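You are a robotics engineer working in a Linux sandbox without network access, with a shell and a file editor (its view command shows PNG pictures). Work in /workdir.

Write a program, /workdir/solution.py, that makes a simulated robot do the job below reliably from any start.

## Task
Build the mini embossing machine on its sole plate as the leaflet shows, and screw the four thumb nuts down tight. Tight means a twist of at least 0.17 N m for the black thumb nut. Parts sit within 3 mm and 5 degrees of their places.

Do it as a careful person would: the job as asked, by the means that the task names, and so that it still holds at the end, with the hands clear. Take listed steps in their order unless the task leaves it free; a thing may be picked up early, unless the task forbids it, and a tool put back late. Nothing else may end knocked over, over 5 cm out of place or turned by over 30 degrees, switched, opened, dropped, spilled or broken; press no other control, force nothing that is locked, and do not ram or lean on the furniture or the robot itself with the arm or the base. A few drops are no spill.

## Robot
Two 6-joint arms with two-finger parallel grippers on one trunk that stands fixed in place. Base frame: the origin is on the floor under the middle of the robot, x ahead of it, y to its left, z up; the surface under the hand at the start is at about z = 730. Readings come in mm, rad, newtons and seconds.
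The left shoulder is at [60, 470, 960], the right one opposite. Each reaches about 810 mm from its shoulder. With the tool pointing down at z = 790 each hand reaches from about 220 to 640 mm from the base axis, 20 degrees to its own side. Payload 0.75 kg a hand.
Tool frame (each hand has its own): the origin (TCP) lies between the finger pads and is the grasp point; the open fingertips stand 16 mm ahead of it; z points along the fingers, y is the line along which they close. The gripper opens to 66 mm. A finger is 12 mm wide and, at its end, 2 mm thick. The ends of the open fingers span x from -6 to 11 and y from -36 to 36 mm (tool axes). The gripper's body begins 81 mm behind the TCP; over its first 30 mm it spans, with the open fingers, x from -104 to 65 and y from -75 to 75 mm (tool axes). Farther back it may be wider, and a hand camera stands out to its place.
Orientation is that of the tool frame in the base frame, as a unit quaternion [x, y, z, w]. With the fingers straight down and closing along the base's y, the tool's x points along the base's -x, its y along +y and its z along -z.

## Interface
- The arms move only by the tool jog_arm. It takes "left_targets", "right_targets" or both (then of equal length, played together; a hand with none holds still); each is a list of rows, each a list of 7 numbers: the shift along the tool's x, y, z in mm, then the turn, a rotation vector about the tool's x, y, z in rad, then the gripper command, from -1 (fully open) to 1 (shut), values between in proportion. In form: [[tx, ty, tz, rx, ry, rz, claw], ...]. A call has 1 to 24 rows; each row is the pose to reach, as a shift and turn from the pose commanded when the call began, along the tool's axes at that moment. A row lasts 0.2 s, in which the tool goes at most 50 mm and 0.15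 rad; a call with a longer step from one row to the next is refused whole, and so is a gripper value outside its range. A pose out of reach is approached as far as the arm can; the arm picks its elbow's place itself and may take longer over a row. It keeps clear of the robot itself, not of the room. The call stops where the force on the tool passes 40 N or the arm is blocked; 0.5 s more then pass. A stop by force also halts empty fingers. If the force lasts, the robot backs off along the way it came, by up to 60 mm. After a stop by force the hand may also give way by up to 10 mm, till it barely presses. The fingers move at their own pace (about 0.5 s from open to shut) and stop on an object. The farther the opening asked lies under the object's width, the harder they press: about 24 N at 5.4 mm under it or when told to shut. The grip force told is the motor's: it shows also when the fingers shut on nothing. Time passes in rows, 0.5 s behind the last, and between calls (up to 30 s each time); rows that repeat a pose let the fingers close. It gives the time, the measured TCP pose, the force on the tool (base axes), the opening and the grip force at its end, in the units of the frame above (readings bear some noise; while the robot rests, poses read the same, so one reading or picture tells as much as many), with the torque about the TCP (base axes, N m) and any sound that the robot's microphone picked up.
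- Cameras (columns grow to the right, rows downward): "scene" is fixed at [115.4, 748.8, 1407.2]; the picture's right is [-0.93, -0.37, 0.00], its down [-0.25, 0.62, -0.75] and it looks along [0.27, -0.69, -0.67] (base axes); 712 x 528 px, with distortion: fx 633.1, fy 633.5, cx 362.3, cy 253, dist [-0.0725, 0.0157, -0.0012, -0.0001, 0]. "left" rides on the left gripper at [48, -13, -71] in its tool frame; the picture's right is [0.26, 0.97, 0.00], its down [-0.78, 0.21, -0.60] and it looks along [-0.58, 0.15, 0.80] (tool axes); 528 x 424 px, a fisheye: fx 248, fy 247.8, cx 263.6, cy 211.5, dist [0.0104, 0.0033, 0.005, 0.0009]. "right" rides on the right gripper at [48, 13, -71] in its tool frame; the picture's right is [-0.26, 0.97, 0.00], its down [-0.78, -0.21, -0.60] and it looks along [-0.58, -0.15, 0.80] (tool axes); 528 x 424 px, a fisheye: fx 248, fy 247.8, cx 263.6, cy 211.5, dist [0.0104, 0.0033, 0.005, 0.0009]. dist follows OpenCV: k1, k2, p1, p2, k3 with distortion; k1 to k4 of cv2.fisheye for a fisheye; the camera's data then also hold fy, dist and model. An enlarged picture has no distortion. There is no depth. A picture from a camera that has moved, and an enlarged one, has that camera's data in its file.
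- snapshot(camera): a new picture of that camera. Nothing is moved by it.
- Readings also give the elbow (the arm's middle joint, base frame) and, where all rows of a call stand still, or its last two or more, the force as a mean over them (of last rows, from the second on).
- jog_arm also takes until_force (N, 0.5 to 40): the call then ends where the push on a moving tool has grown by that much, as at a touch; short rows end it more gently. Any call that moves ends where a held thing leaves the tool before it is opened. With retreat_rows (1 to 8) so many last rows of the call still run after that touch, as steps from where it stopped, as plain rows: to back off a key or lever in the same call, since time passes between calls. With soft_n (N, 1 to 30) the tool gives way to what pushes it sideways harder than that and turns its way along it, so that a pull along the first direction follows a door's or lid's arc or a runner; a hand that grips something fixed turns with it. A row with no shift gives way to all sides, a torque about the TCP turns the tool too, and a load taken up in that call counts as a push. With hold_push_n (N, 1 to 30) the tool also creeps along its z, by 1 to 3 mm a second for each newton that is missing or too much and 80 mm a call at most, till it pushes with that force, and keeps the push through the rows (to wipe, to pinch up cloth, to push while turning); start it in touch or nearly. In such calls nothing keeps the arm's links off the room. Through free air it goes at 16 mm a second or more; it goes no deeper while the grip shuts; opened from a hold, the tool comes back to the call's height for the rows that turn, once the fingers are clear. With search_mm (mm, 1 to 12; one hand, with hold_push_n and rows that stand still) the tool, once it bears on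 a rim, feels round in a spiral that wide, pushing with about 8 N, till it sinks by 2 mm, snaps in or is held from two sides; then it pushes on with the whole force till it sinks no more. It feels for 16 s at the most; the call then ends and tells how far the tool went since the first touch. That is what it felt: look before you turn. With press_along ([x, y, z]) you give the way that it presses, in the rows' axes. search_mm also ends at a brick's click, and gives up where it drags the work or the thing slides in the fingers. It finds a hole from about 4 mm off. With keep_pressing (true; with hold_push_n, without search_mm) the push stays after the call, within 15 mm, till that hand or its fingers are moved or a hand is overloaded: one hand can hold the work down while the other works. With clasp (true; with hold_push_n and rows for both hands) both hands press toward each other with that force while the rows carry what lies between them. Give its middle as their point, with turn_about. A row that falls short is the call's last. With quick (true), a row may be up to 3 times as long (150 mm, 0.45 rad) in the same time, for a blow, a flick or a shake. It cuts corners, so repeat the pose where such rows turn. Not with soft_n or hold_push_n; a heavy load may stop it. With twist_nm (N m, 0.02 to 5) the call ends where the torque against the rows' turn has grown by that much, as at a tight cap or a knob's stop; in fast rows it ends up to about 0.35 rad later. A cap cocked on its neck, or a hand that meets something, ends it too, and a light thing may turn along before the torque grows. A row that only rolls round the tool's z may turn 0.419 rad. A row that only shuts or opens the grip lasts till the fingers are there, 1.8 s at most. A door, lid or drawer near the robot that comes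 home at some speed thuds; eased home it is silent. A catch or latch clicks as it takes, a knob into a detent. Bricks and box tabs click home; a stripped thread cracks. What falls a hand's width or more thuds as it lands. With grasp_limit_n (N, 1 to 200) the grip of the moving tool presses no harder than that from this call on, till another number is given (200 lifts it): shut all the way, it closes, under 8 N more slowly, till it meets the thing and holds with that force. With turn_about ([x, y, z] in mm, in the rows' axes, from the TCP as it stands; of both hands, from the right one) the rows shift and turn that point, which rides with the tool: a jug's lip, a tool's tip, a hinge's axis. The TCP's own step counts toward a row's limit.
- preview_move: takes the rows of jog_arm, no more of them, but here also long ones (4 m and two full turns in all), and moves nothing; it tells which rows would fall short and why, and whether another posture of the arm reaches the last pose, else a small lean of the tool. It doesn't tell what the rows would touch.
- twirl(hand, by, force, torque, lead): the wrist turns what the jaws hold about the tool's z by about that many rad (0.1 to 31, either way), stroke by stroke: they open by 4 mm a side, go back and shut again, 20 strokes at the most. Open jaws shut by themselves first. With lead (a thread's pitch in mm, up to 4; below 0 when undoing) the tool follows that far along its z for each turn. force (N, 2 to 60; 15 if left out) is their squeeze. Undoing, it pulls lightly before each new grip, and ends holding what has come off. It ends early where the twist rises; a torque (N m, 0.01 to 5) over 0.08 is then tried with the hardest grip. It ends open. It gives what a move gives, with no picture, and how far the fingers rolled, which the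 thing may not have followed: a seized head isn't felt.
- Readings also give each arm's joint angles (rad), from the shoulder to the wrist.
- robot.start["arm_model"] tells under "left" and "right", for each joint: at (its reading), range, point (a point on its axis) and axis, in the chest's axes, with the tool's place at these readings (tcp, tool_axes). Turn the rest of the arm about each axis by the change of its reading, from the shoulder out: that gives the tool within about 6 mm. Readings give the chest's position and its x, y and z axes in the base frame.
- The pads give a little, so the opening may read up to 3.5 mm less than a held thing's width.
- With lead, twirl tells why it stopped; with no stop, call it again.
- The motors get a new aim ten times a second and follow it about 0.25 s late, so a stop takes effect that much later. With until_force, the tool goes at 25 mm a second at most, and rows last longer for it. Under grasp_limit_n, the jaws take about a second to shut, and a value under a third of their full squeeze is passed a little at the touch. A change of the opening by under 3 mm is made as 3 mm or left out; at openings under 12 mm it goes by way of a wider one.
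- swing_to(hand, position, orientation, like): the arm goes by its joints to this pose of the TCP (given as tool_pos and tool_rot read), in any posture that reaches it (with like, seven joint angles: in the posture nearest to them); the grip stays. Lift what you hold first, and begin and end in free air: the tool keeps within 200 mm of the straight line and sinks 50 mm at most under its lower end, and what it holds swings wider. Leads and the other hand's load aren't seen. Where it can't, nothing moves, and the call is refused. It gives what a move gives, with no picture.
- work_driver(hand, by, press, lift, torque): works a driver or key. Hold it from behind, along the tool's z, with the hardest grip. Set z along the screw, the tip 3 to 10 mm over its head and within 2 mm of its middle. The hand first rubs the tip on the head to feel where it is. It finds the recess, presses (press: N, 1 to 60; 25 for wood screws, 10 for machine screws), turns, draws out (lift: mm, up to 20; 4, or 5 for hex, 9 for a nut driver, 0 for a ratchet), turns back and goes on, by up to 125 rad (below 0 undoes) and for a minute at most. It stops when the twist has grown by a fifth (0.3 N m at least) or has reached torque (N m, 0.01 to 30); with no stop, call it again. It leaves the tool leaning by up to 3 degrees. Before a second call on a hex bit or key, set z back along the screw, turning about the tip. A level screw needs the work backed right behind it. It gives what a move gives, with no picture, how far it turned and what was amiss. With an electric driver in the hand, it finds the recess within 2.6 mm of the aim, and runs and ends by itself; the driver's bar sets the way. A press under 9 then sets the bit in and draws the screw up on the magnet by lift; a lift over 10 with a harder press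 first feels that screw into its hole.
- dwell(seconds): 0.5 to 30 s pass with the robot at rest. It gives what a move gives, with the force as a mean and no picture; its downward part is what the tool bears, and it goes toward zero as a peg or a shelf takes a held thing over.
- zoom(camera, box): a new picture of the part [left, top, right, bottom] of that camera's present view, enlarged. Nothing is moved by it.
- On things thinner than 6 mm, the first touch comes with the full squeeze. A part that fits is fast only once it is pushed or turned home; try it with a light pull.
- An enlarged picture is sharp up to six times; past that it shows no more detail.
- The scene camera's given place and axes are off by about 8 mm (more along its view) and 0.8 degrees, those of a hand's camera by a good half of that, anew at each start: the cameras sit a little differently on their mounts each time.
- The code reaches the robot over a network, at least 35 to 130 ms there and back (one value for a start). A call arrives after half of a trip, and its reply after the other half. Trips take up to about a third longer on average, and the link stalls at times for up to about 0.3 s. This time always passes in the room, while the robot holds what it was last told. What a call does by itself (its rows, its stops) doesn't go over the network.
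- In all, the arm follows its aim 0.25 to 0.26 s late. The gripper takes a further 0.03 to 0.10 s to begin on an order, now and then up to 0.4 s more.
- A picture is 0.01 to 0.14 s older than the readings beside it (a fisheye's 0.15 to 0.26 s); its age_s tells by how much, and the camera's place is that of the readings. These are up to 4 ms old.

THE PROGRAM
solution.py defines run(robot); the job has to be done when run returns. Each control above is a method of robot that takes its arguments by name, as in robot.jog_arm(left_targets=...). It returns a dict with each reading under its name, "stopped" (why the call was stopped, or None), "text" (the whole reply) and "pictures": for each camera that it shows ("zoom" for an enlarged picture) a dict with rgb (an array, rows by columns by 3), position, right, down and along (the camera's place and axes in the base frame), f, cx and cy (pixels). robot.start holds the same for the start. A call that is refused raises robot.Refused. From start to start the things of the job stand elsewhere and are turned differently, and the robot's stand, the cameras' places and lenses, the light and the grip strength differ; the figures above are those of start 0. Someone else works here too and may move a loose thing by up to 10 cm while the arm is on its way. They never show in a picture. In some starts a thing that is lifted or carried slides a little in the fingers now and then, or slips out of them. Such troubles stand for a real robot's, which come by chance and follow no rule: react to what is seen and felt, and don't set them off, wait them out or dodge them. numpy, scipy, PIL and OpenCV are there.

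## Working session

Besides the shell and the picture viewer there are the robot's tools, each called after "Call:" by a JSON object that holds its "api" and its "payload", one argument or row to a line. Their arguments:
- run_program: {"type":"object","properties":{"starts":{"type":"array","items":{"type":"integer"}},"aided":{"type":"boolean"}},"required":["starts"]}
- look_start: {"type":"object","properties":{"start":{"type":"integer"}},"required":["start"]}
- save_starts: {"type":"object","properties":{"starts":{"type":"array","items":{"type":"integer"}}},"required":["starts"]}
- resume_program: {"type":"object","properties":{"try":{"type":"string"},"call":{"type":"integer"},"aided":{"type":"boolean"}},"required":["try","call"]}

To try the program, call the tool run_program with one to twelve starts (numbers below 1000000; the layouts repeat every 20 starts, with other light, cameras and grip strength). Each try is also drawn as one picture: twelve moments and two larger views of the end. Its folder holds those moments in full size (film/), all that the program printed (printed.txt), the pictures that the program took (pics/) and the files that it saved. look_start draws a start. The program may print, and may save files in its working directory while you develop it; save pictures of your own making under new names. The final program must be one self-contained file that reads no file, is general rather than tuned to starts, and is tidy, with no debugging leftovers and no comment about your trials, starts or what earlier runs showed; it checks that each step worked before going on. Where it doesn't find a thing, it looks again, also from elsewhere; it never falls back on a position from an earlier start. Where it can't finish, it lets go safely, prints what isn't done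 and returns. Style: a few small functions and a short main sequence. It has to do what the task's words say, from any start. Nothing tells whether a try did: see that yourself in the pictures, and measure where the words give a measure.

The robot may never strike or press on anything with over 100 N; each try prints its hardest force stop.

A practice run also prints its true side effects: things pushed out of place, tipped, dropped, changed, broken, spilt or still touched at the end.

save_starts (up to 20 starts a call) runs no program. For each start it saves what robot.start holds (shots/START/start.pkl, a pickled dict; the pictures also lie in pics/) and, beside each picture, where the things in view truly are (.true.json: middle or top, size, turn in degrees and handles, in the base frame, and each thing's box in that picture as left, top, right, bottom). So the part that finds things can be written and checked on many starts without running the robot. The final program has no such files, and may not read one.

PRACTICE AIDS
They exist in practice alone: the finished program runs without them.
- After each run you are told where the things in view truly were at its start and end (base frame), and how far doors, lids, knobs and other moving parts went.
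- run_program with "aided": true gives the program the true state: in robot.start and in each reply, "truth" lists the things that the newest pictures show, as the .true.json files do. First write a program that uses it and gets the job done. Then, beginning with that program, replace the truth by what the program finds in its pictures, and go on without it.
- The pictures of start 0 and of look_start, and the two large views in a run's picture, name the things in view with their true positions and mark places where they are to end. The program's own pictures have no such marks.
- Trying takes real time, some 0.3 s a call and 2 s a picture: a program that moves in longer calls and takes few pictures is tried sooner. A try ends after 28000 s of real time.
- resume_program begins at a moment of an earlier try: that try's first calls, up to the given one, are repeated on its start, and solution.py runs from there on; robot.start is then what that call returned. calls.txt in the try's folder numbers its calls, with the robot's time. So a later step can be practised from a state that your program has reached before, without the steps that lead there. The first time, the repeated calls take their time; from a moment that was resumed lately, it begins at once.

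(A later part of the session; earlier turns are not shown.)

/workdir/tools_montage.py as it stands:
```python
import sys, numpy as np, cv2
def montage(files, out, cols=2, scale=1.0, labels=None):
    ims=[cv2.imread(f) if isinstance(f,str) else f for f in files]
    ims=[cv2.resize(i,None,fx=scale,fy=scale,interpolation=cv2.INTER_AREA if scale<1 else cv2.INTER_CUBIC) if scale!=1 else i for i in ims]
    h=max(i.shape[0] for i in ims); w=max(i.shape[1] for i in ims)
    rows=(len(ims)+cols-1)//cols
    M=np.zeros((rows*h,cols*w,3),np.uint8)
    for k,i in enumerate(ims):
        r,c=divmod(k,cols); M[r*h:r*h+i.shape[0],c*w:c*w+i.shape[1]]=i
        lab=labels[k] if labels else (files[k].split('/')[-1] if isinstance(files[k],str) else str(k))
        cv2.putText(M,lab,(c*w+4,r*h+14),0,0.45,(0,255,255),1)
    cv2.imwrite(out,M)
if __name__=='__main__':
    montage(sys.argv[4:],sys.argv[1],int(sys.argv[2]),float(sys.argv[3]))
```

View /workdir/tmp/m1.png

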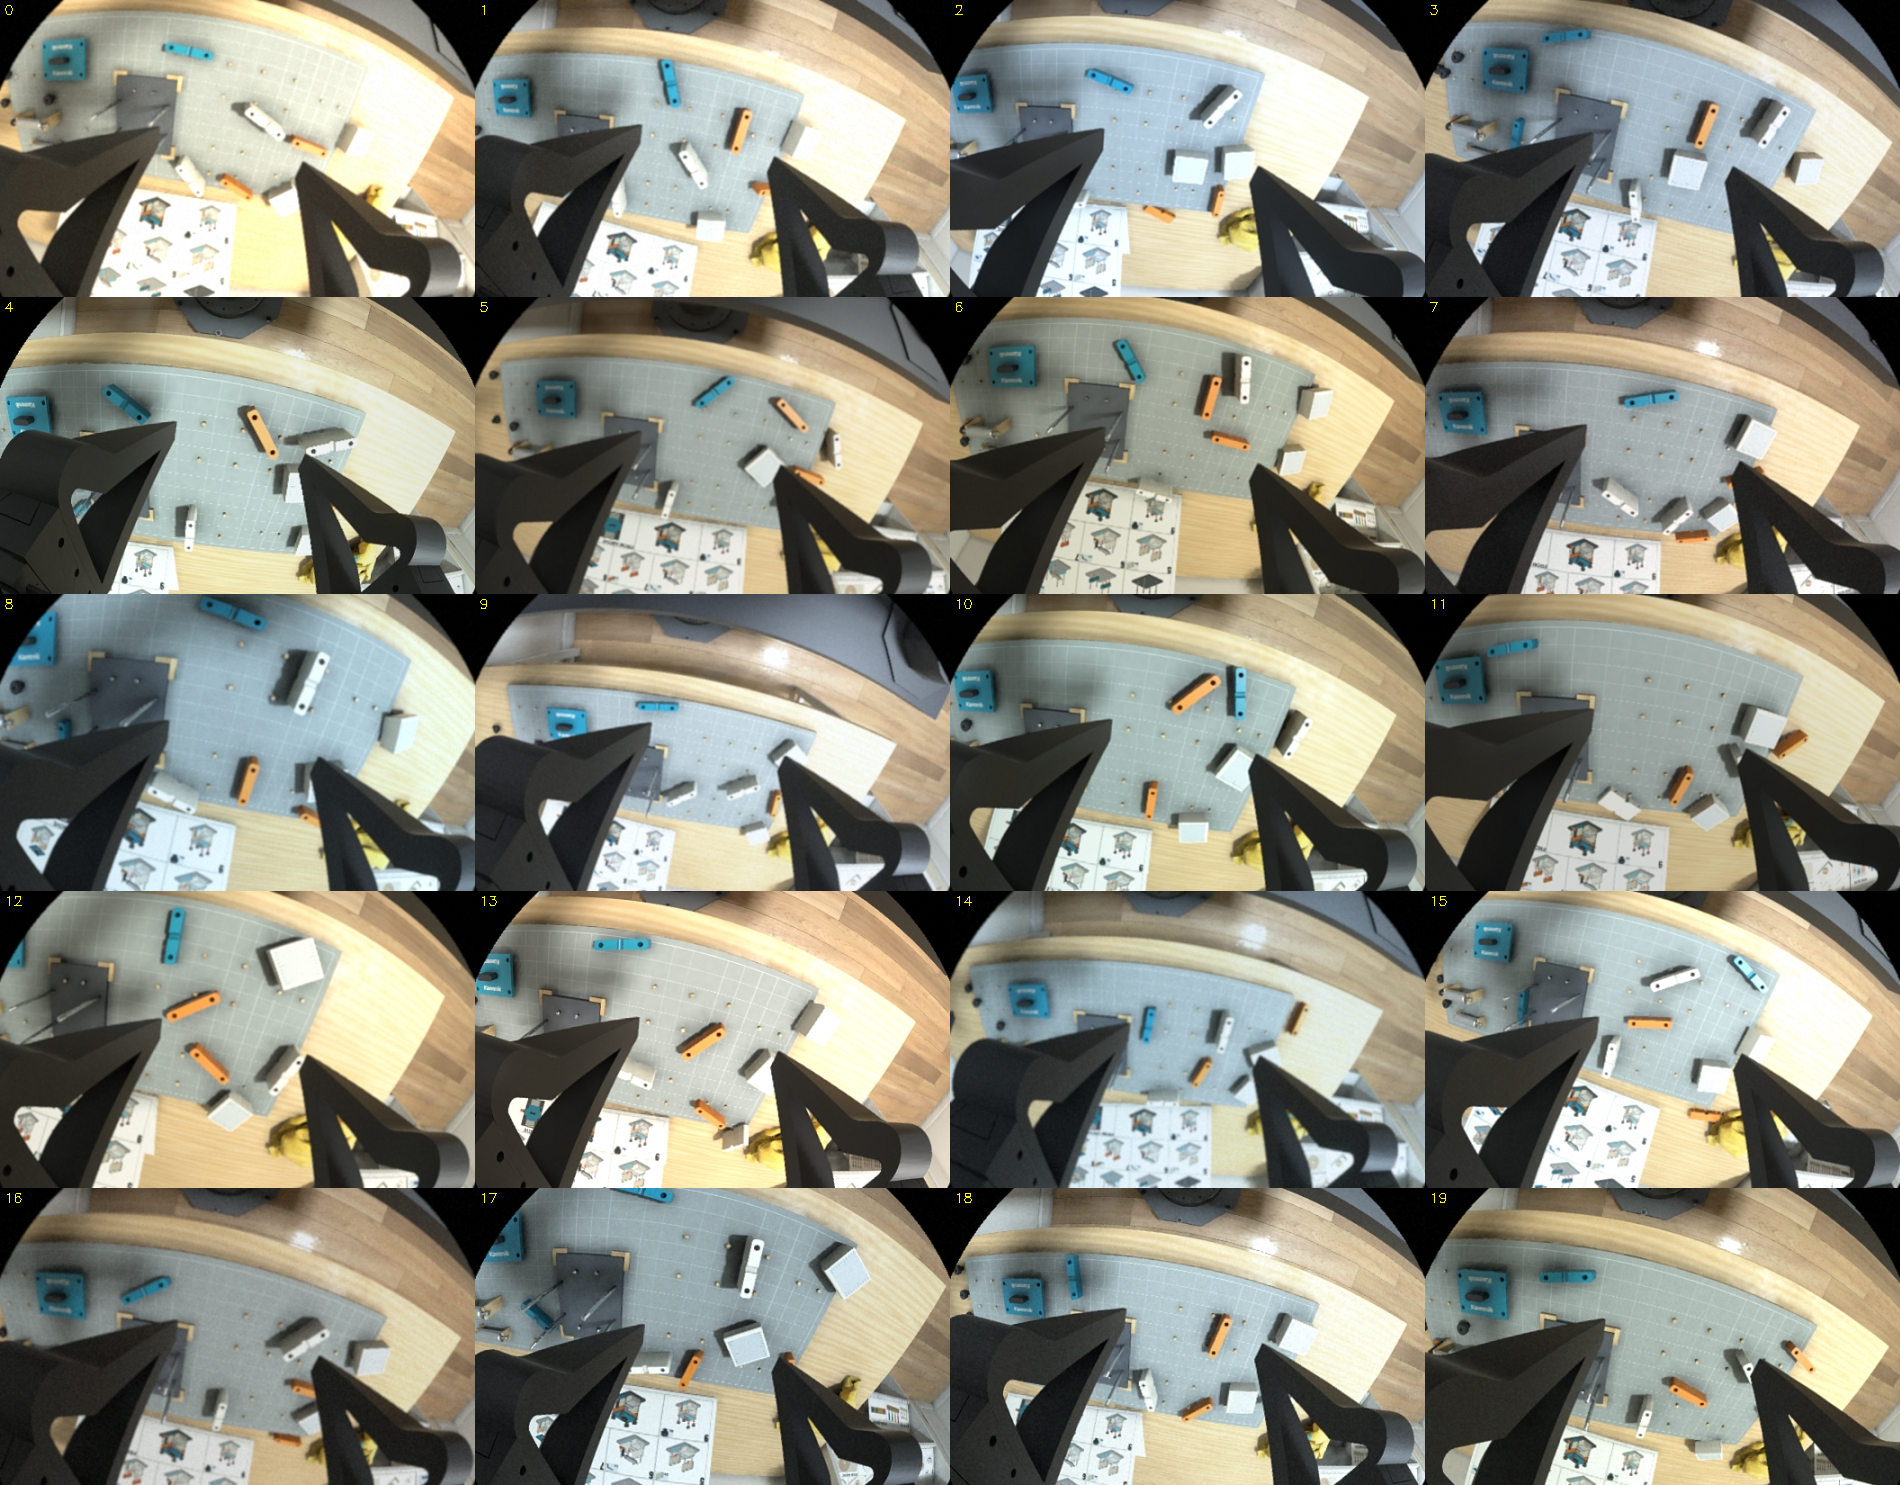

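```bash
cd /workdir; cat > explib.py <<'EOF'
import numpy as np, pickle, time
from scipy.spatial.transform import Rotation as Rot
np.set_printoptions(precision=2,suppress=True,linewidth=200)
def pose(R=np.eye(3),p=(0,0,0)):
    T=np.eye(4);T[:3,:3]=R;T[:3,3]=p;return T
def rot(v): return Rot.from_rotvec(v).as_matrix()
def rv(R): return Rot.from_matrix(R[:3,:3]).as_rotvec()
inv=np.linalg.inv
DOWN=np.diag([-1.,1,-1])
def down(p,yaw=0,pitch=0,roll=0): return pose(rot([0,0,np.radians(yaw)])@DOWN@rot([0,np.radians(pitch),0])@rot([np.radians(roll),0,0]),p)
LOG=[]
class Arm:
    def __init__(s,robot,side):
        s.robot,s.side=robot,side; s.take(robot.start); s.cmd=s.read.copy(); s.grip=-1
    def take(s,r):
        s.r=r; s.read=pose(Rot.from_quat(r[s.side+'_tool_rot']).as_matrix(),r[s.side+'_tool_pos']); s.q=np.array(r[s.side+'_joint angles']); s.f=np.array(r[s.side+'_wrist_force']); s.width=r[s.side+'_width']; return r
    def rows(s,rows,**kw):
        r=s.take(s.robot.jog_arm(**{s.side+'_targets':[list(map(float,x)) for x in rows]},**kw))
        s.cmd=s.cmd@pose(rot(rows[-1][3:6]),rows[-1][:3])
        if r['stopped']: print('STOP',r['stopped'])
        return r
    def go(s,T,grip=None,step=35,turn=.12,hold=1,**kw):
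        if grip is not None: s.grip=grip
        while True:
            D=inv(s.cmd)@T; t,w=D[:3,3],rv(D)
            n=int(max(1,np.ceil(np.linalg.norm(t)/step),np.ceil(np.linalg.norm(w)/turn)))
            m=min(n,24-hold)
            rows=[[*(t*k/n),*(w*k/n),s.grip] for k in range(1,m+1)]
            r=s.rows(rows+rows[-1:]*hold,**kw)
            if m==n or r['stopped']: return r
    def err(s):
        D=inv(s.cmd)@s.read
        return np.r_[s.read[:3,3]-s.cmd[:3,3],np.degrees(s.cmd[:3,:3]@rv(D))]
    def snap(s,tag='',box=None):
        r=s.robot.snapshot(camera=s.side) if box is None else s.robot.zoom(camera=s.side,box=box)
        p=list(r['pictures'].values())[0]
        LOG.append(dict(tag=tag,side=s.side,pic=p,read=s.read.copy(),cmd=s.cmd.copy(),q=s.q.copy(),width=s.width,box=box,truth=r.get('truth')))
        return p
def dump(): pickle.dump(LOG,open('log.pkl','wb'))
def look(target,dist,yaw,tilt,side):
    """tool pose whose camera axis meets target at dist; tilt=0: tool straight down"""
    T=down([0,0,0],yaw,tilt); sg=1 if side=='right' else -1
    c=np.array([48,13*sg,-71.]); a=np.array([-.58,-.15*sg,.8])
    T[:3,3]=np.array(target)-T[:3,:3]@(c+a*dist); return T
EOF
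cat > solution.py <<'EOF'
import sys; sys.path.insert(0,'/workdir')
from explib import *
def run(robot):
    L,R=Arm(robot,'left'),Arm(robot,'right')
    tr={}
    for t in robot.start['truth']: tr.setdefault(t['name'],[]).append(t)
    def view(A,tag,c,dist,yaw,tilt,box):
        T=look(c,dist,yaw,tilt,A.side)
        t=time.time();A.go(T,hold=2);t1=time.time()
        A.snap(tag);t2=time.time()
        if box: A.snap(tag,[264-box,205-box*.8,264+box,205+box*.8])
        print(tag,T[:3,3],A.err(),A.q,A.f,round(t1-t,2),round(t2-t1,2),round(time.time()-t2,2))
    R.go(down([330,-350,1000]))
    P=[415,5,800]
    view(L,'plate',P,230,0,0,100)
    view(L,'plate',P,230,-45,0,100)
    view(L,'plate',P,230,-90,0,100)
    view(L,'plate',P,230,0,25,100)
    view(L,'teal',[291,74,757],190,-60,0,60)
    view(L,'cream',[379,214,768],170,-20,0,70)
    view(L,'cream',[379,214,768],170,60,-15,70)
    view(L,'orange',[409,311,759],160,0,-15,70)
    view(L,'bed',[372,404,754],170,0,0,70)
    view(L,'bed',[372,404,754],170,80,-15,70)
    view(L,'bed',[537,308,762],170,45,-15,70)
    view(L,'bed',[537,308,762],170,-45,-15,70)
    L.go(down([330,300,1000]))
    view(R,'hood',[315,-170,768],200,60,0,90)
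    view(R,'hood',[315,-170,768],200,0,0,90)
    view(R,'rollers',[470,-255,770],200,0,0,110)
    view(R,'rollers',[470,-255,770],200,70,0,110)
    view(R,'nut',[410,-397,740],150,0,0,44)
    view(R,'nut',[410,-397,740],150,60,-20,44)
    dump()
EOF
```

```text
(no output)
```

Call:
{"api": "run_program", "payload": {
  "starts": [0],
  "aided": true
}}

```text
start 0: the program ran to its end; ended at 54 s after 56 calls; force stops 0; side effects: none; picture: runs/004_start0/film.png
truly, at the start (base frame, mm): teal bearing block middle [291.0, 74.0, 757.0], turned -5.0 degrees; teal bearing block middle [495.0, -109.0, 757.0], turned 16.0 degrees; cream bearing block middle [515.0, 108.0, 768.0], turned -50.0 degrees; cream bearing block middle [379.0, 214.0, 768.0], turned 155.0 degrees; orange bearing block middle [530.0, 201.0, 759.0], turned -26.0 degrees; orange bearing block middle [409.0, 311.0, 759.0], turned -7.0 degrees; plain steel roller middle [506.0, -245.0, 769.0], turned -90.0 degrees; roller with crank middle [435.0, -261.0, 780.0], turned -90.0 degrees; cream feed bed middle [537.0, 308.0, 762.0], turned -135.0 degrees; cream feed bed middle [372.0, 404.0, 754.0], turned 86.0 degrees; teal machine hood middle [315.0, -170.0, 768.0], turned -90.0 degrees; black thumb nut middle [342.0, -401.0, 740.0], turned 149.0 degrees; black thumb nut middle [410.0, -397.0, 740.0], turned 100.0 degrees; black thumb nut middle [394.0, -214.0, 757.0], turned -91.0 degrees; black thumb nut middle [338.0, -349.0, 757.0], turned 78.0 degrees; sole plate middle [415.0, 5.0, 802.0], turned -90.0 degrees
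truly, at the end (base frame, mm): teal bearing block middle [291.0, 74.0, 757.0], turned -5.0 degrees; teal bearing block middle [495.0, -109.0, 757.0], turned 16.0 degrees; cream bearing block middle [518.0, 107.0, 768.0], turned -56.0 degrees; cream bearing block middle [466.0, 255.0, 754.0], turned -14.0 degrees; orange bearing block middle [570.0, 178.0, 737.0], turned -89.0 degrees; orange bearing block middle [409.0, 311.0, 759.0], turned -7.0 degrees; plain steel roller middle [506.0, -245.0, 769.0], turned -90.0 degrees; roller with crank middle [435.0, -261.0, 780.0], turned -90.0 degrees; cream feed bed middle [537.0, 308.0, 762.0], turned -135.0 degrees; cream feed bed middle [372.0, 404.0, 754.0], turned 86.0 degrees; teal machine hood middle [315.0, -170.0, 768.0], turned -90.0 degrees; black thumb nut middle [342.0, -401.0, 740.0], turned 149.0 degrees; black thumb nut middle [410.0, -397.0, 740.0], turned 100.0 degrees; black thumb nut middle [394.0, -214.0, 757.0], turned -91.0 degrees; sole plate middle [415.0, 5.0, 802.0], turned -90.0 degrees; embossing machine board middle [390.0, 5.0, 764.0], turned -90.0 degrees
9 0.58 0.42
plate [339.41  50.18 913.  ] [ -0.51   0.22 -14.3    1.39   0.66  -0.03] [ 0.99  0.6   0.    1.22 -0.    1.35  0.2 ] [ 11.9 -19.1  -0.1] 1.46 0.64 0.38
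plate [393.5  90.4 913. ] [ -2.7    0.5  -13.3    1.22   1.05  -0.  ] [ 0.85  0.6   0.    1.23 -0.    1.35 -0.72] [-1.5  0.3 -4.9] 1.45 0.49 0.42
plate [385.36 -16.5  938.5 ] [  5.24  55.1  -10.6   -9.76 -10.38 -44.03] [0.88 1.07 0.   0.26 0.12 2.01 0.12] [-7.   9.1 -0.1] 1.41 0.51 0.49
teal [246.48 120.12 838.  ] [148.32  84.18 -56.6   -9.85  -9.28 -44.28] [ 0.61  0.47  0.    1.94  0.24  0.55 -1.41] [ 8.3 -7.4 -2.5] 3.13 0.73 0.39
cream [327.18 219.56 833.  ] [194.02  -0.56 -41.3  -10.36  -9.9  -44.34] [ 0.43  0.7   0.    1.45  0.23  0.82 -0.83] [-14.7   7.7   2.7] 3.57 0.53 0.4
cream [356.98 150.85 817.69] [140.12  -0.45 -27.59 -10.25  -9.98 -44.05] [ 0.67  0.67  0.    1.56 -0.18  0.56  1.1 ] [-11.9   8.9   2.9] 5.66 0.84 0.51
orange [350.97 300.   802.46] [245.03 -48.9  -42.86 -10.35  -9.87 -44.15] [ 0.28  0.84  0.    1.38  0.56  0.61 -0.89] [-17.    4.    4.6] 3.54 0.48 0.4
bed [321.4 391.5 819. ] [317.4  -53.3  -61.3  -10.6   -9.9  -44.06] [ 0.15  1.04  0.    0.9   0.24  1.09 -0.72] [-25.3   3.1   3.7] 0.97 0.46 0.38
bed [372.9  337.13 803.69] [266.1  -69.23 -45.09 -10.64  -9.67 -43.88] [ 0.35  0.98  0.    1.03 -0.04  0.83  1.03] [-14.6   7.4   3.4] 2.24 0.67 0.39
bed [499.38 252.7  811.69] [163.42 -90.2  -18.89 -11.03  -8.89 -34.59] [ 0.47  1.22  0.    0.44 -0.01  1.09  0.68] [-11.9   7.9   2.8] 1.46 0.54 0.47
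bed [481.7  345.62 811.69] [ 201.5  -137.32  -28.19  -12.89   -5.37   -0.32] [ 0.31  1.22  0.    0.51  0.35  1.04 -0.59] [-29.1   8.9   3.9] 1.84 0.53 0.4
hood [ 266.28 -220.39  857.  ] [ 2.72  1.39  6.5   0.97 -0.76 -0.67] [ 0.88  0.1   0.    2.15 -0.    0.87 -0.16] [2.2 1.3 6.6] 1.76 0.52 0.46
hood [ 247. -153.  857.] [ 1.7  -1.3   2.7   0.46 -0.69 -0.  ] [ 1.03  0.23  0.    1.99 -0.01  0.92  1.04] [ -4.9 -10.8  -0.6] 1.58 0.6 0.38
rollers [ 402. -238.  859.] [-0.7   1.5   3.3   0.34 -0.46 -0.  ] [0.6  0.35 0.   1.79 0.   1.   0.59] [-10.3  -6.9  -0.6] 1.23 0.46 0.4
rollers [ 430.77 -313.08  859.  ] [-0.87  2.28 -5.5  -0.11  0.76 -0.36] [ 0.41  0.35  0.    1.82  0.    0.99 -0.81] [ 9.4  5.2 -2.9] 2.12 0.69 0.4
nut [ 371.  -387.5  789. ] [-0.8   2.3  -3.4   0.23  0.92  0.57] [0.26 0.31 0.   2.2  0.01 0.65 0.24] [ 9.5  3.4 -4.9] 1.9 0.45 0.36
nut [ 375.07 -438.5   772.71] [ 3.73  3.5   4.09  0.36 -0.8  -0.08] [-0.09  0.3   0.    2.37  0.82  0.45 -1.88] [-1.5  1.   4.6] 1.72 0.6 0.35
```

```bash
cd /workdir; d=$(ls -d runs/* | tail -1); ls $d/pics | grep png | tr '\n' ' '; cat $d/pics/002_zoom.json; cat $d/pics/001_left.json; python3 tools_montage.py tmp/m.png 4 0.9 $(ls $d/pics/*.png | sed -n 4,19p)
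```

```text
000_left.png 000_right.png 000_scene.png 003_left.png 004_zoom.png 007_left.png 008_zoom.png 010_left.png 011_zoom.png 013_left.png 014_zoom.png 017_left.png 018_zoom.png 020_left.png 021_zoom.png 024_left.png 025_zoom.png 027_left.png 028_zoom.png 030_left.png 031_zoom.png 034_left.png 035_zoom.png 037_left.png 038_zoom.png 040_left.png 041_zoom.png 045_right.png 046_zoom.png 049_right.png 050_zoom.png 052_right.png 053_zoom.png 056_right.png 057_zoom.png 059_right.png 060_zoom.png 063_right.png 064_zoom.png cat: runs/004_start0/pics/002_zoom.json: No such file or directory
cat: runs/004_start0/pics/001_left.json: No such file or directory
```

View /workdir/tmp/m.png

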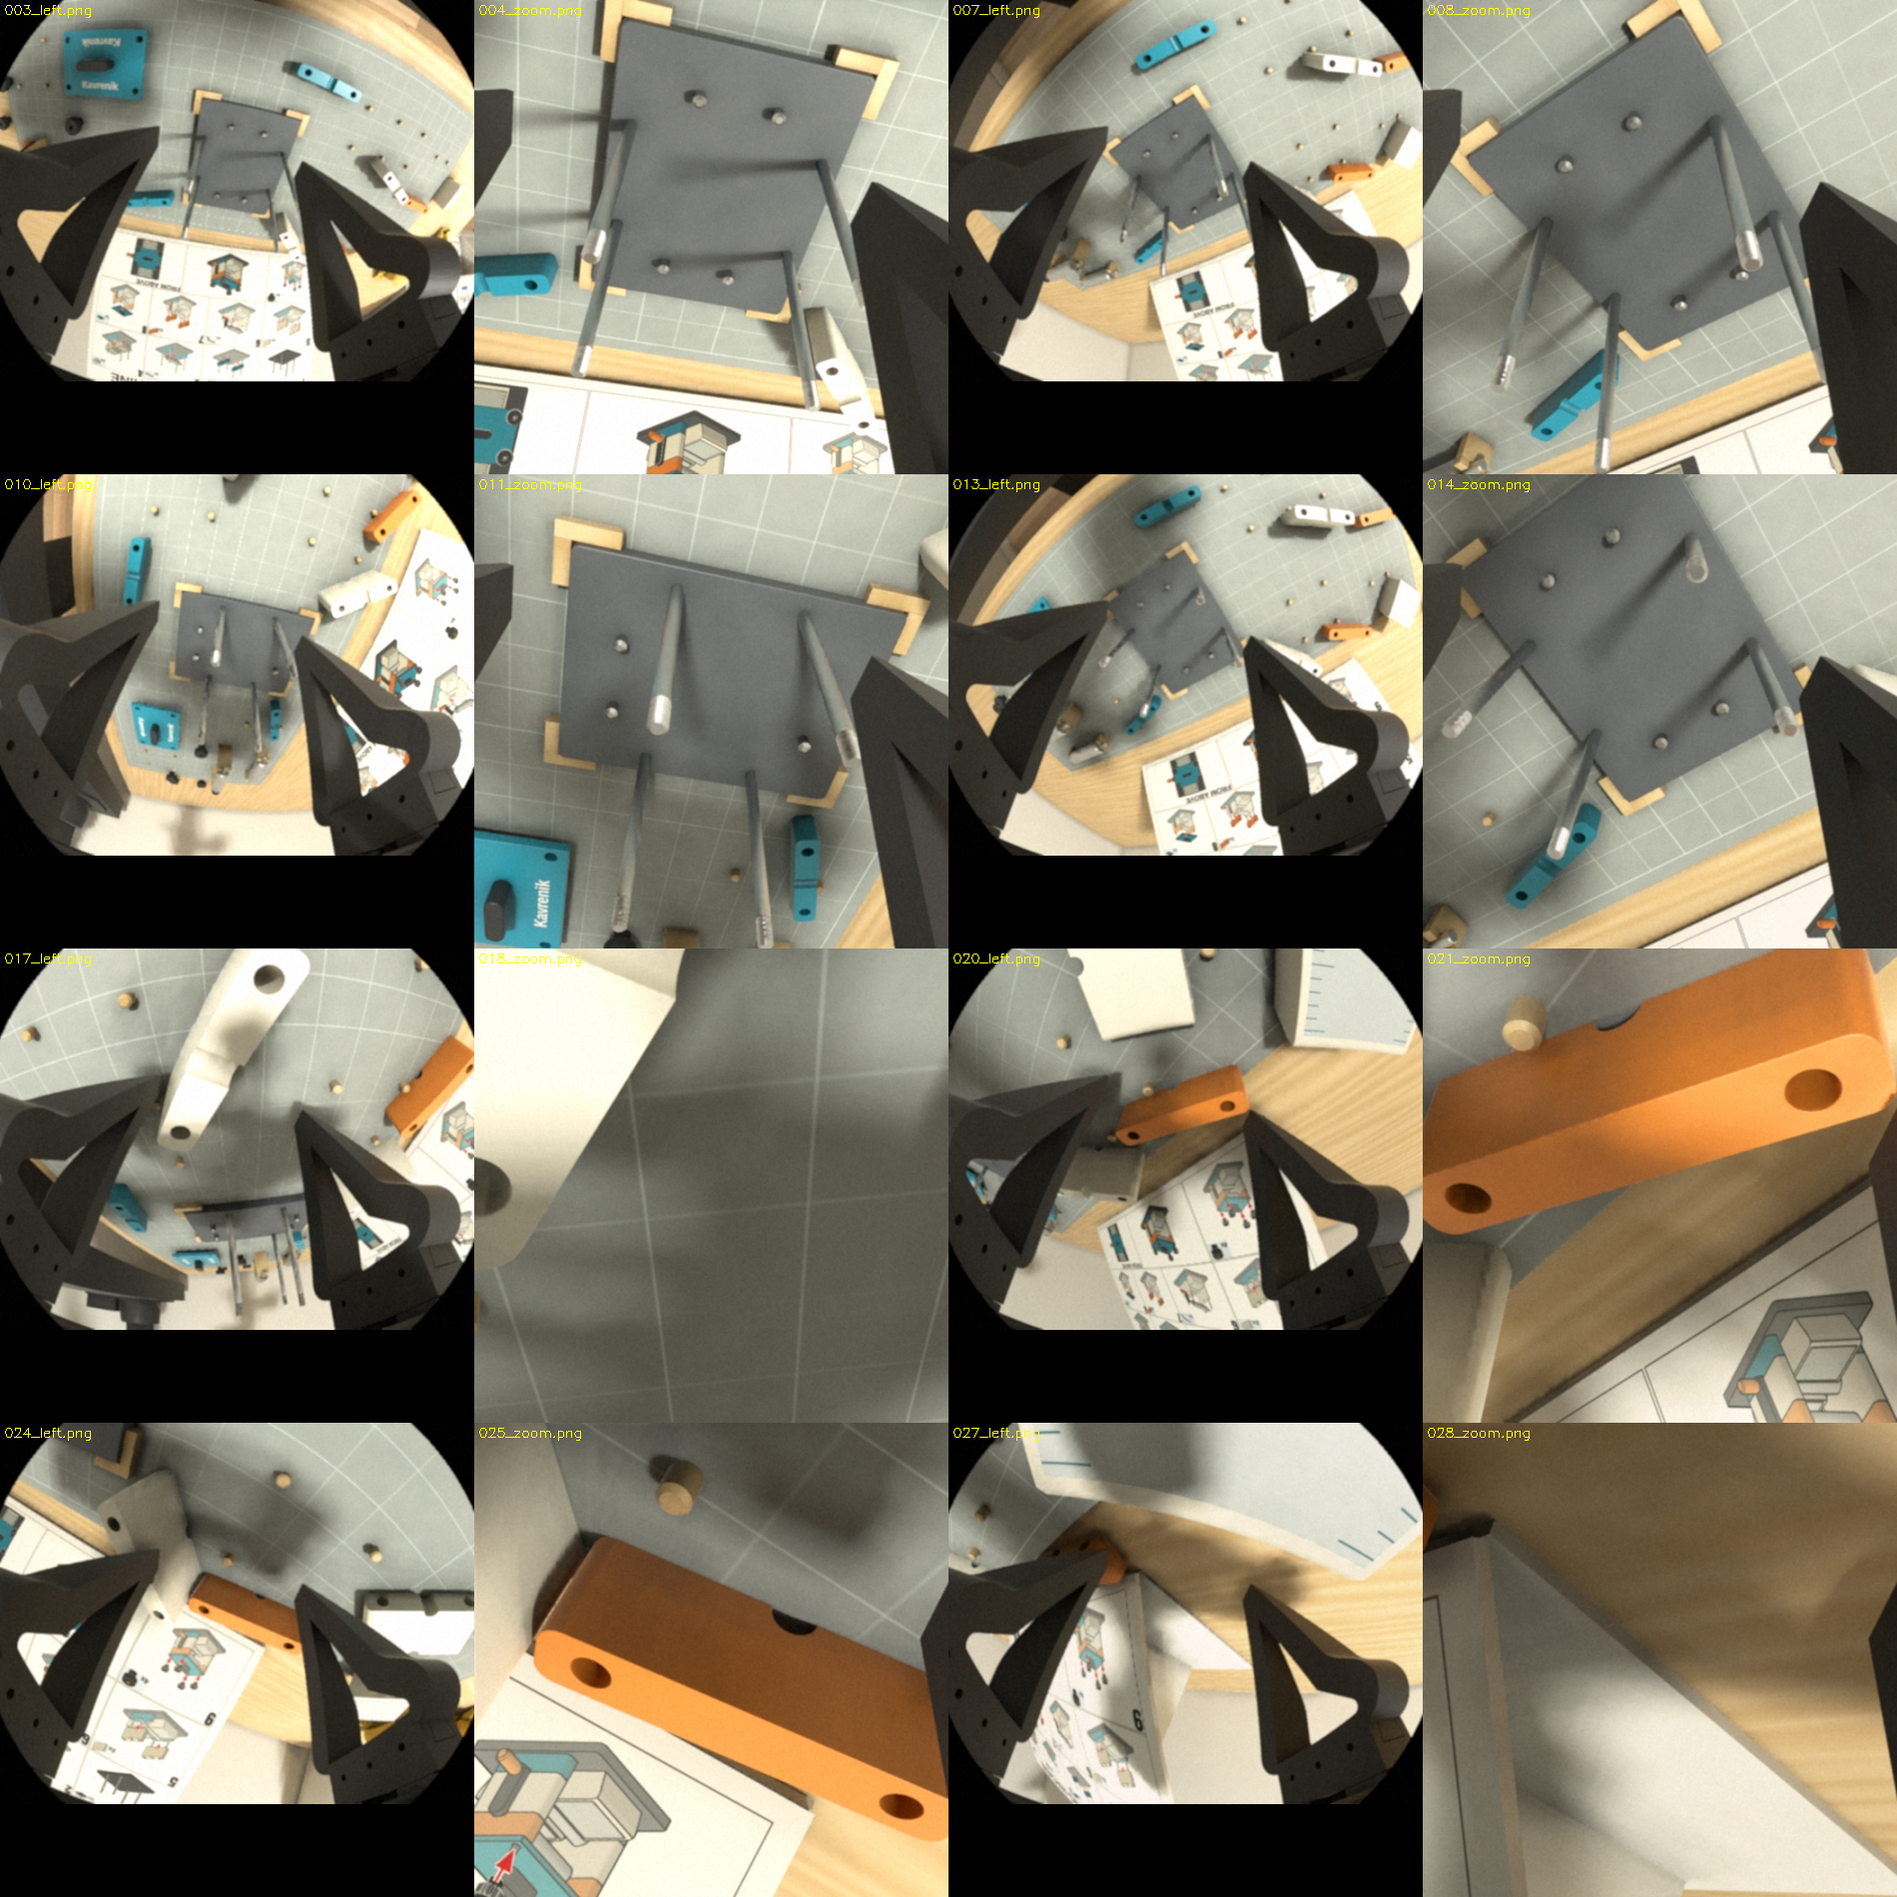

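```bash
cd /workdir; d=runs/004_start0; cat $d/pics/004_zoom.json; echo; cat $d/pics/003_left.json; python3 tools_montage.py tmp/m.png 3 1 $d/pics/{046,050,053,057,060,064}_zoom.png
```

```text
{"position": [283.0, -28.9, 985.9], "right": [-0.257, 0.9664, 0.0048], "down": [0.775, 0.2031, 0.5985], "along": [0.5774, 0.1576, -0.8011], "f": 593.9, "cx": 262.7, "cy": 282.2, "age_s": 0.228}
{"position": [283.0, -28.9, 985.9], "right": [-0.257, 0.9664, 0.0049], "down": [0.775, 0.2031, 0.5985], "along": [0.5774, 0.1576, -0.8011], "f": 248.0, "cx": 263.6, "cy": 211.5, "fy": 247.8, "dist": [0.0104, 0.0033, 0.005, 0.0009], "model": "fisheye", "age_s": 0.238}
```

View /workdir/tmp/m.png

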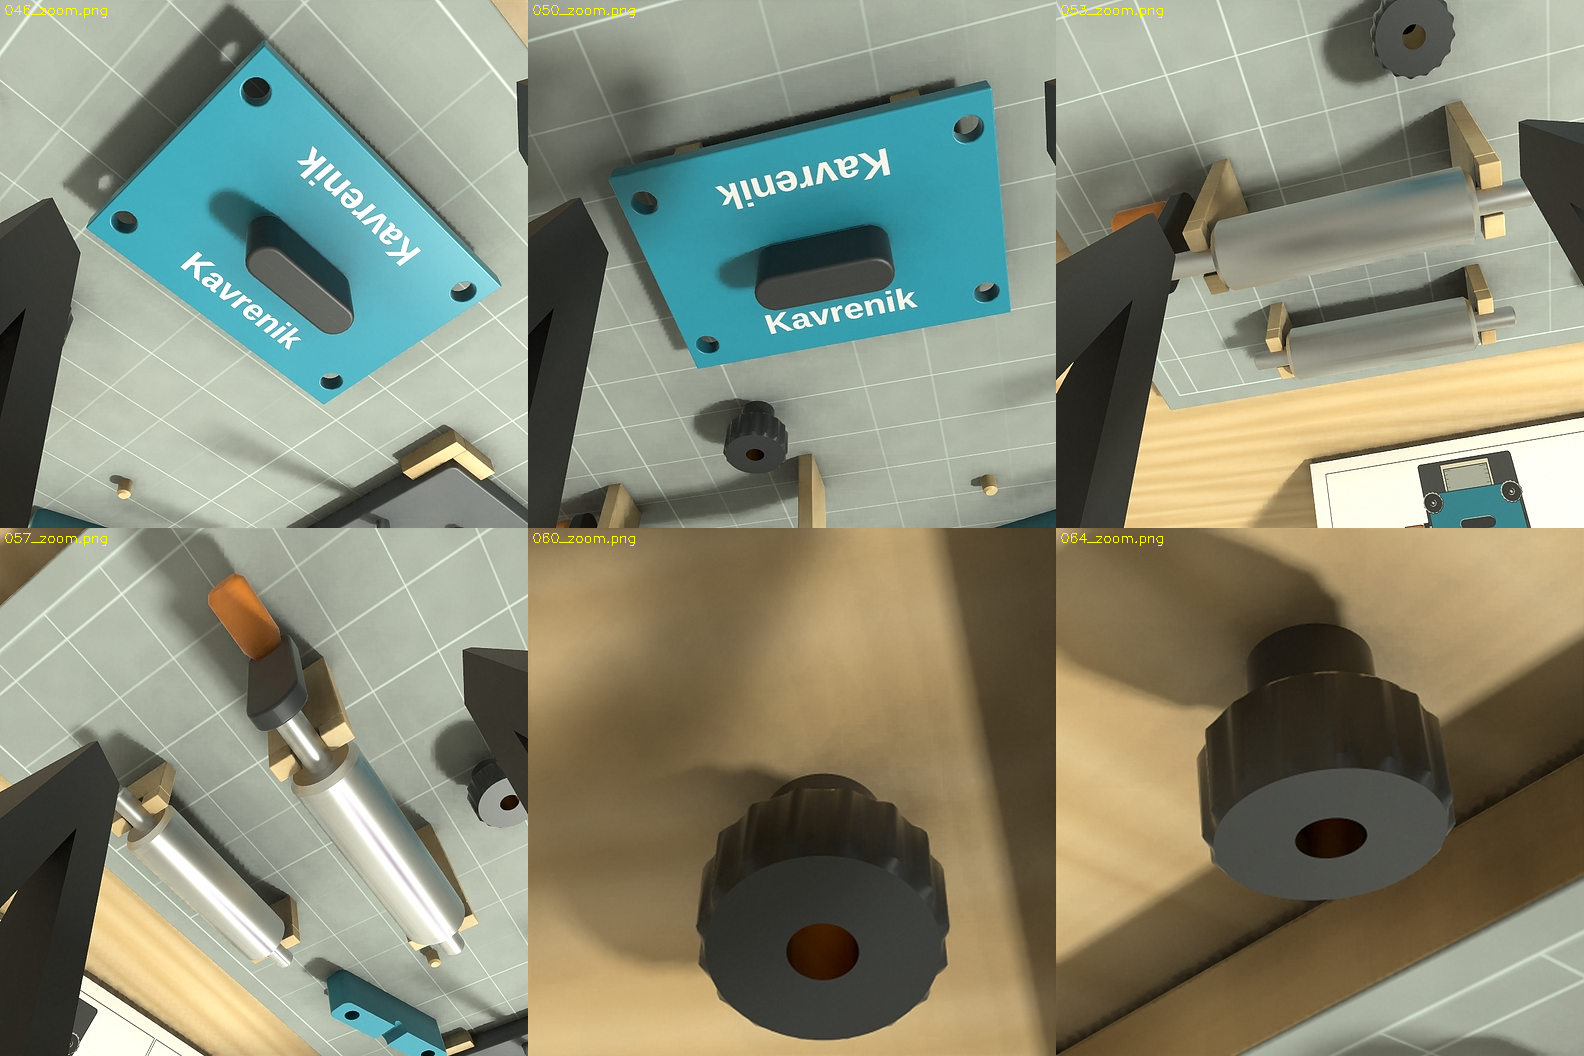

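```bash
cd /workdir; grep -o '"name": "embossing[^}]*' shots/1/pics/000_scene.true.json; cat > vis0.py <<'EOF'
import numpy as np, cv2
from scipy.spatial.transform import Rotation as Rot
from explib import pose,rot,rv,inv
class Pic:
    def __init__(s,p):
        s.rgb=p['rgb']; s.f=p['f']; s.fy=p.get('fy',s.f); s.c=np.array([p['cx'],p['cy']]); s.model=p.get('model'); s.k=p.get('dist')
        R=Rot.from_matrix(np.array([p['right'],p['down'],p['along']]).T).as_matrix()
        s.T=pose(R,p['position'])
    def project(s,X):
        X=np.asarray(X,float)
        if s.model=='fisheye':
            r=np.hypot(X[...,0],X[...,1])+1e-9; t=np.arctan2(r,X[...,2]); k=s.k
            u=X[...,:2]*(t*(1+k[0]*t**2+k[1]*t**4+k[2]*t**6+k[3]*t**8)/r)[...,None]
        else:
            u=X[...,:2]/np.maximum(X[...,2:],1e-3)
            if s.model=='radial':
                k=s.k; r2=(u**2).sum(-1,keepdims=True); x,y=u[...,:1],u[...,1:]
                u=u*(1+k[0]*r2+k[1]*r2**2+k[4]*r2**3)+np.concatenate([2*k[2]*x*y+k[3]*(r2+2*x*x),k[2]*(r2+2*y*y)+2*k[3]*x*y],-1)
        return u*[s.f,s.fy]+s.c
    def rays(s,uv):
        u=(np.asarray(uv,float)-s.c)/[s.f,s.fy]
        if s.model=='fisheye':
            d=np.linalg.norm(u,axis=-1)+1e-9; t=d.copy(); k=s.k
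            for _ in range(5): t=d/(1+k[0]*t**2+k[1]*t**4+k[2]*t**6+k[3]*t**8)
            return np.concatenate([u*(np.sin(t)/d)[...,None],np.cos(t)[...,None]],-1)
        v=np.concatenate([u,np.ones_like(u[...,:1])],-1); return v/np.linalg.norm(v,axis=-1,keepdims=True)
def apply(T,X): return np.asarray(X)@T[:3,:3].T+T[:3,3]
def rectify(p,T,z,x0,x1,y0,y1,res=1.):
    xs=np.arange(x1,x0,-res); ys=np.arange(y1,y0,-res)
    X=np.stack([*np.meshgrid(xs,ys,indexing='ij'),np.full((len(xs),len(ys)),z)],-1)
    uv=p.project(apply(inv(T),X)).astype(np.float32)
    return cv2.remap(p.rgb,uv[...,0],uv[...,1],cv2.INTER_CUBIC)
EOF
python3 - <<'EOF'
import pickle,cv2
from vis0 import *
d=pickle.load(open('shots/0/start.pkl','rb'))
p=Pic(d['pictures']['scene'])
a=rectify(p,p.T,747,200,600,-420,430,.5)
cv2.imwrite('tmp/m.png',a[:,:,::-1])
EOF
```

```text
"name": "embossing machine board", "centre": [490.0, 5.0, 764.0], "size": [740.0, 320.0, 69.0], "yaw": -90.0, "tilt": 0, "foot_top_z": [730.0, 799.0], "box": [212, 120, 471, 439]
```

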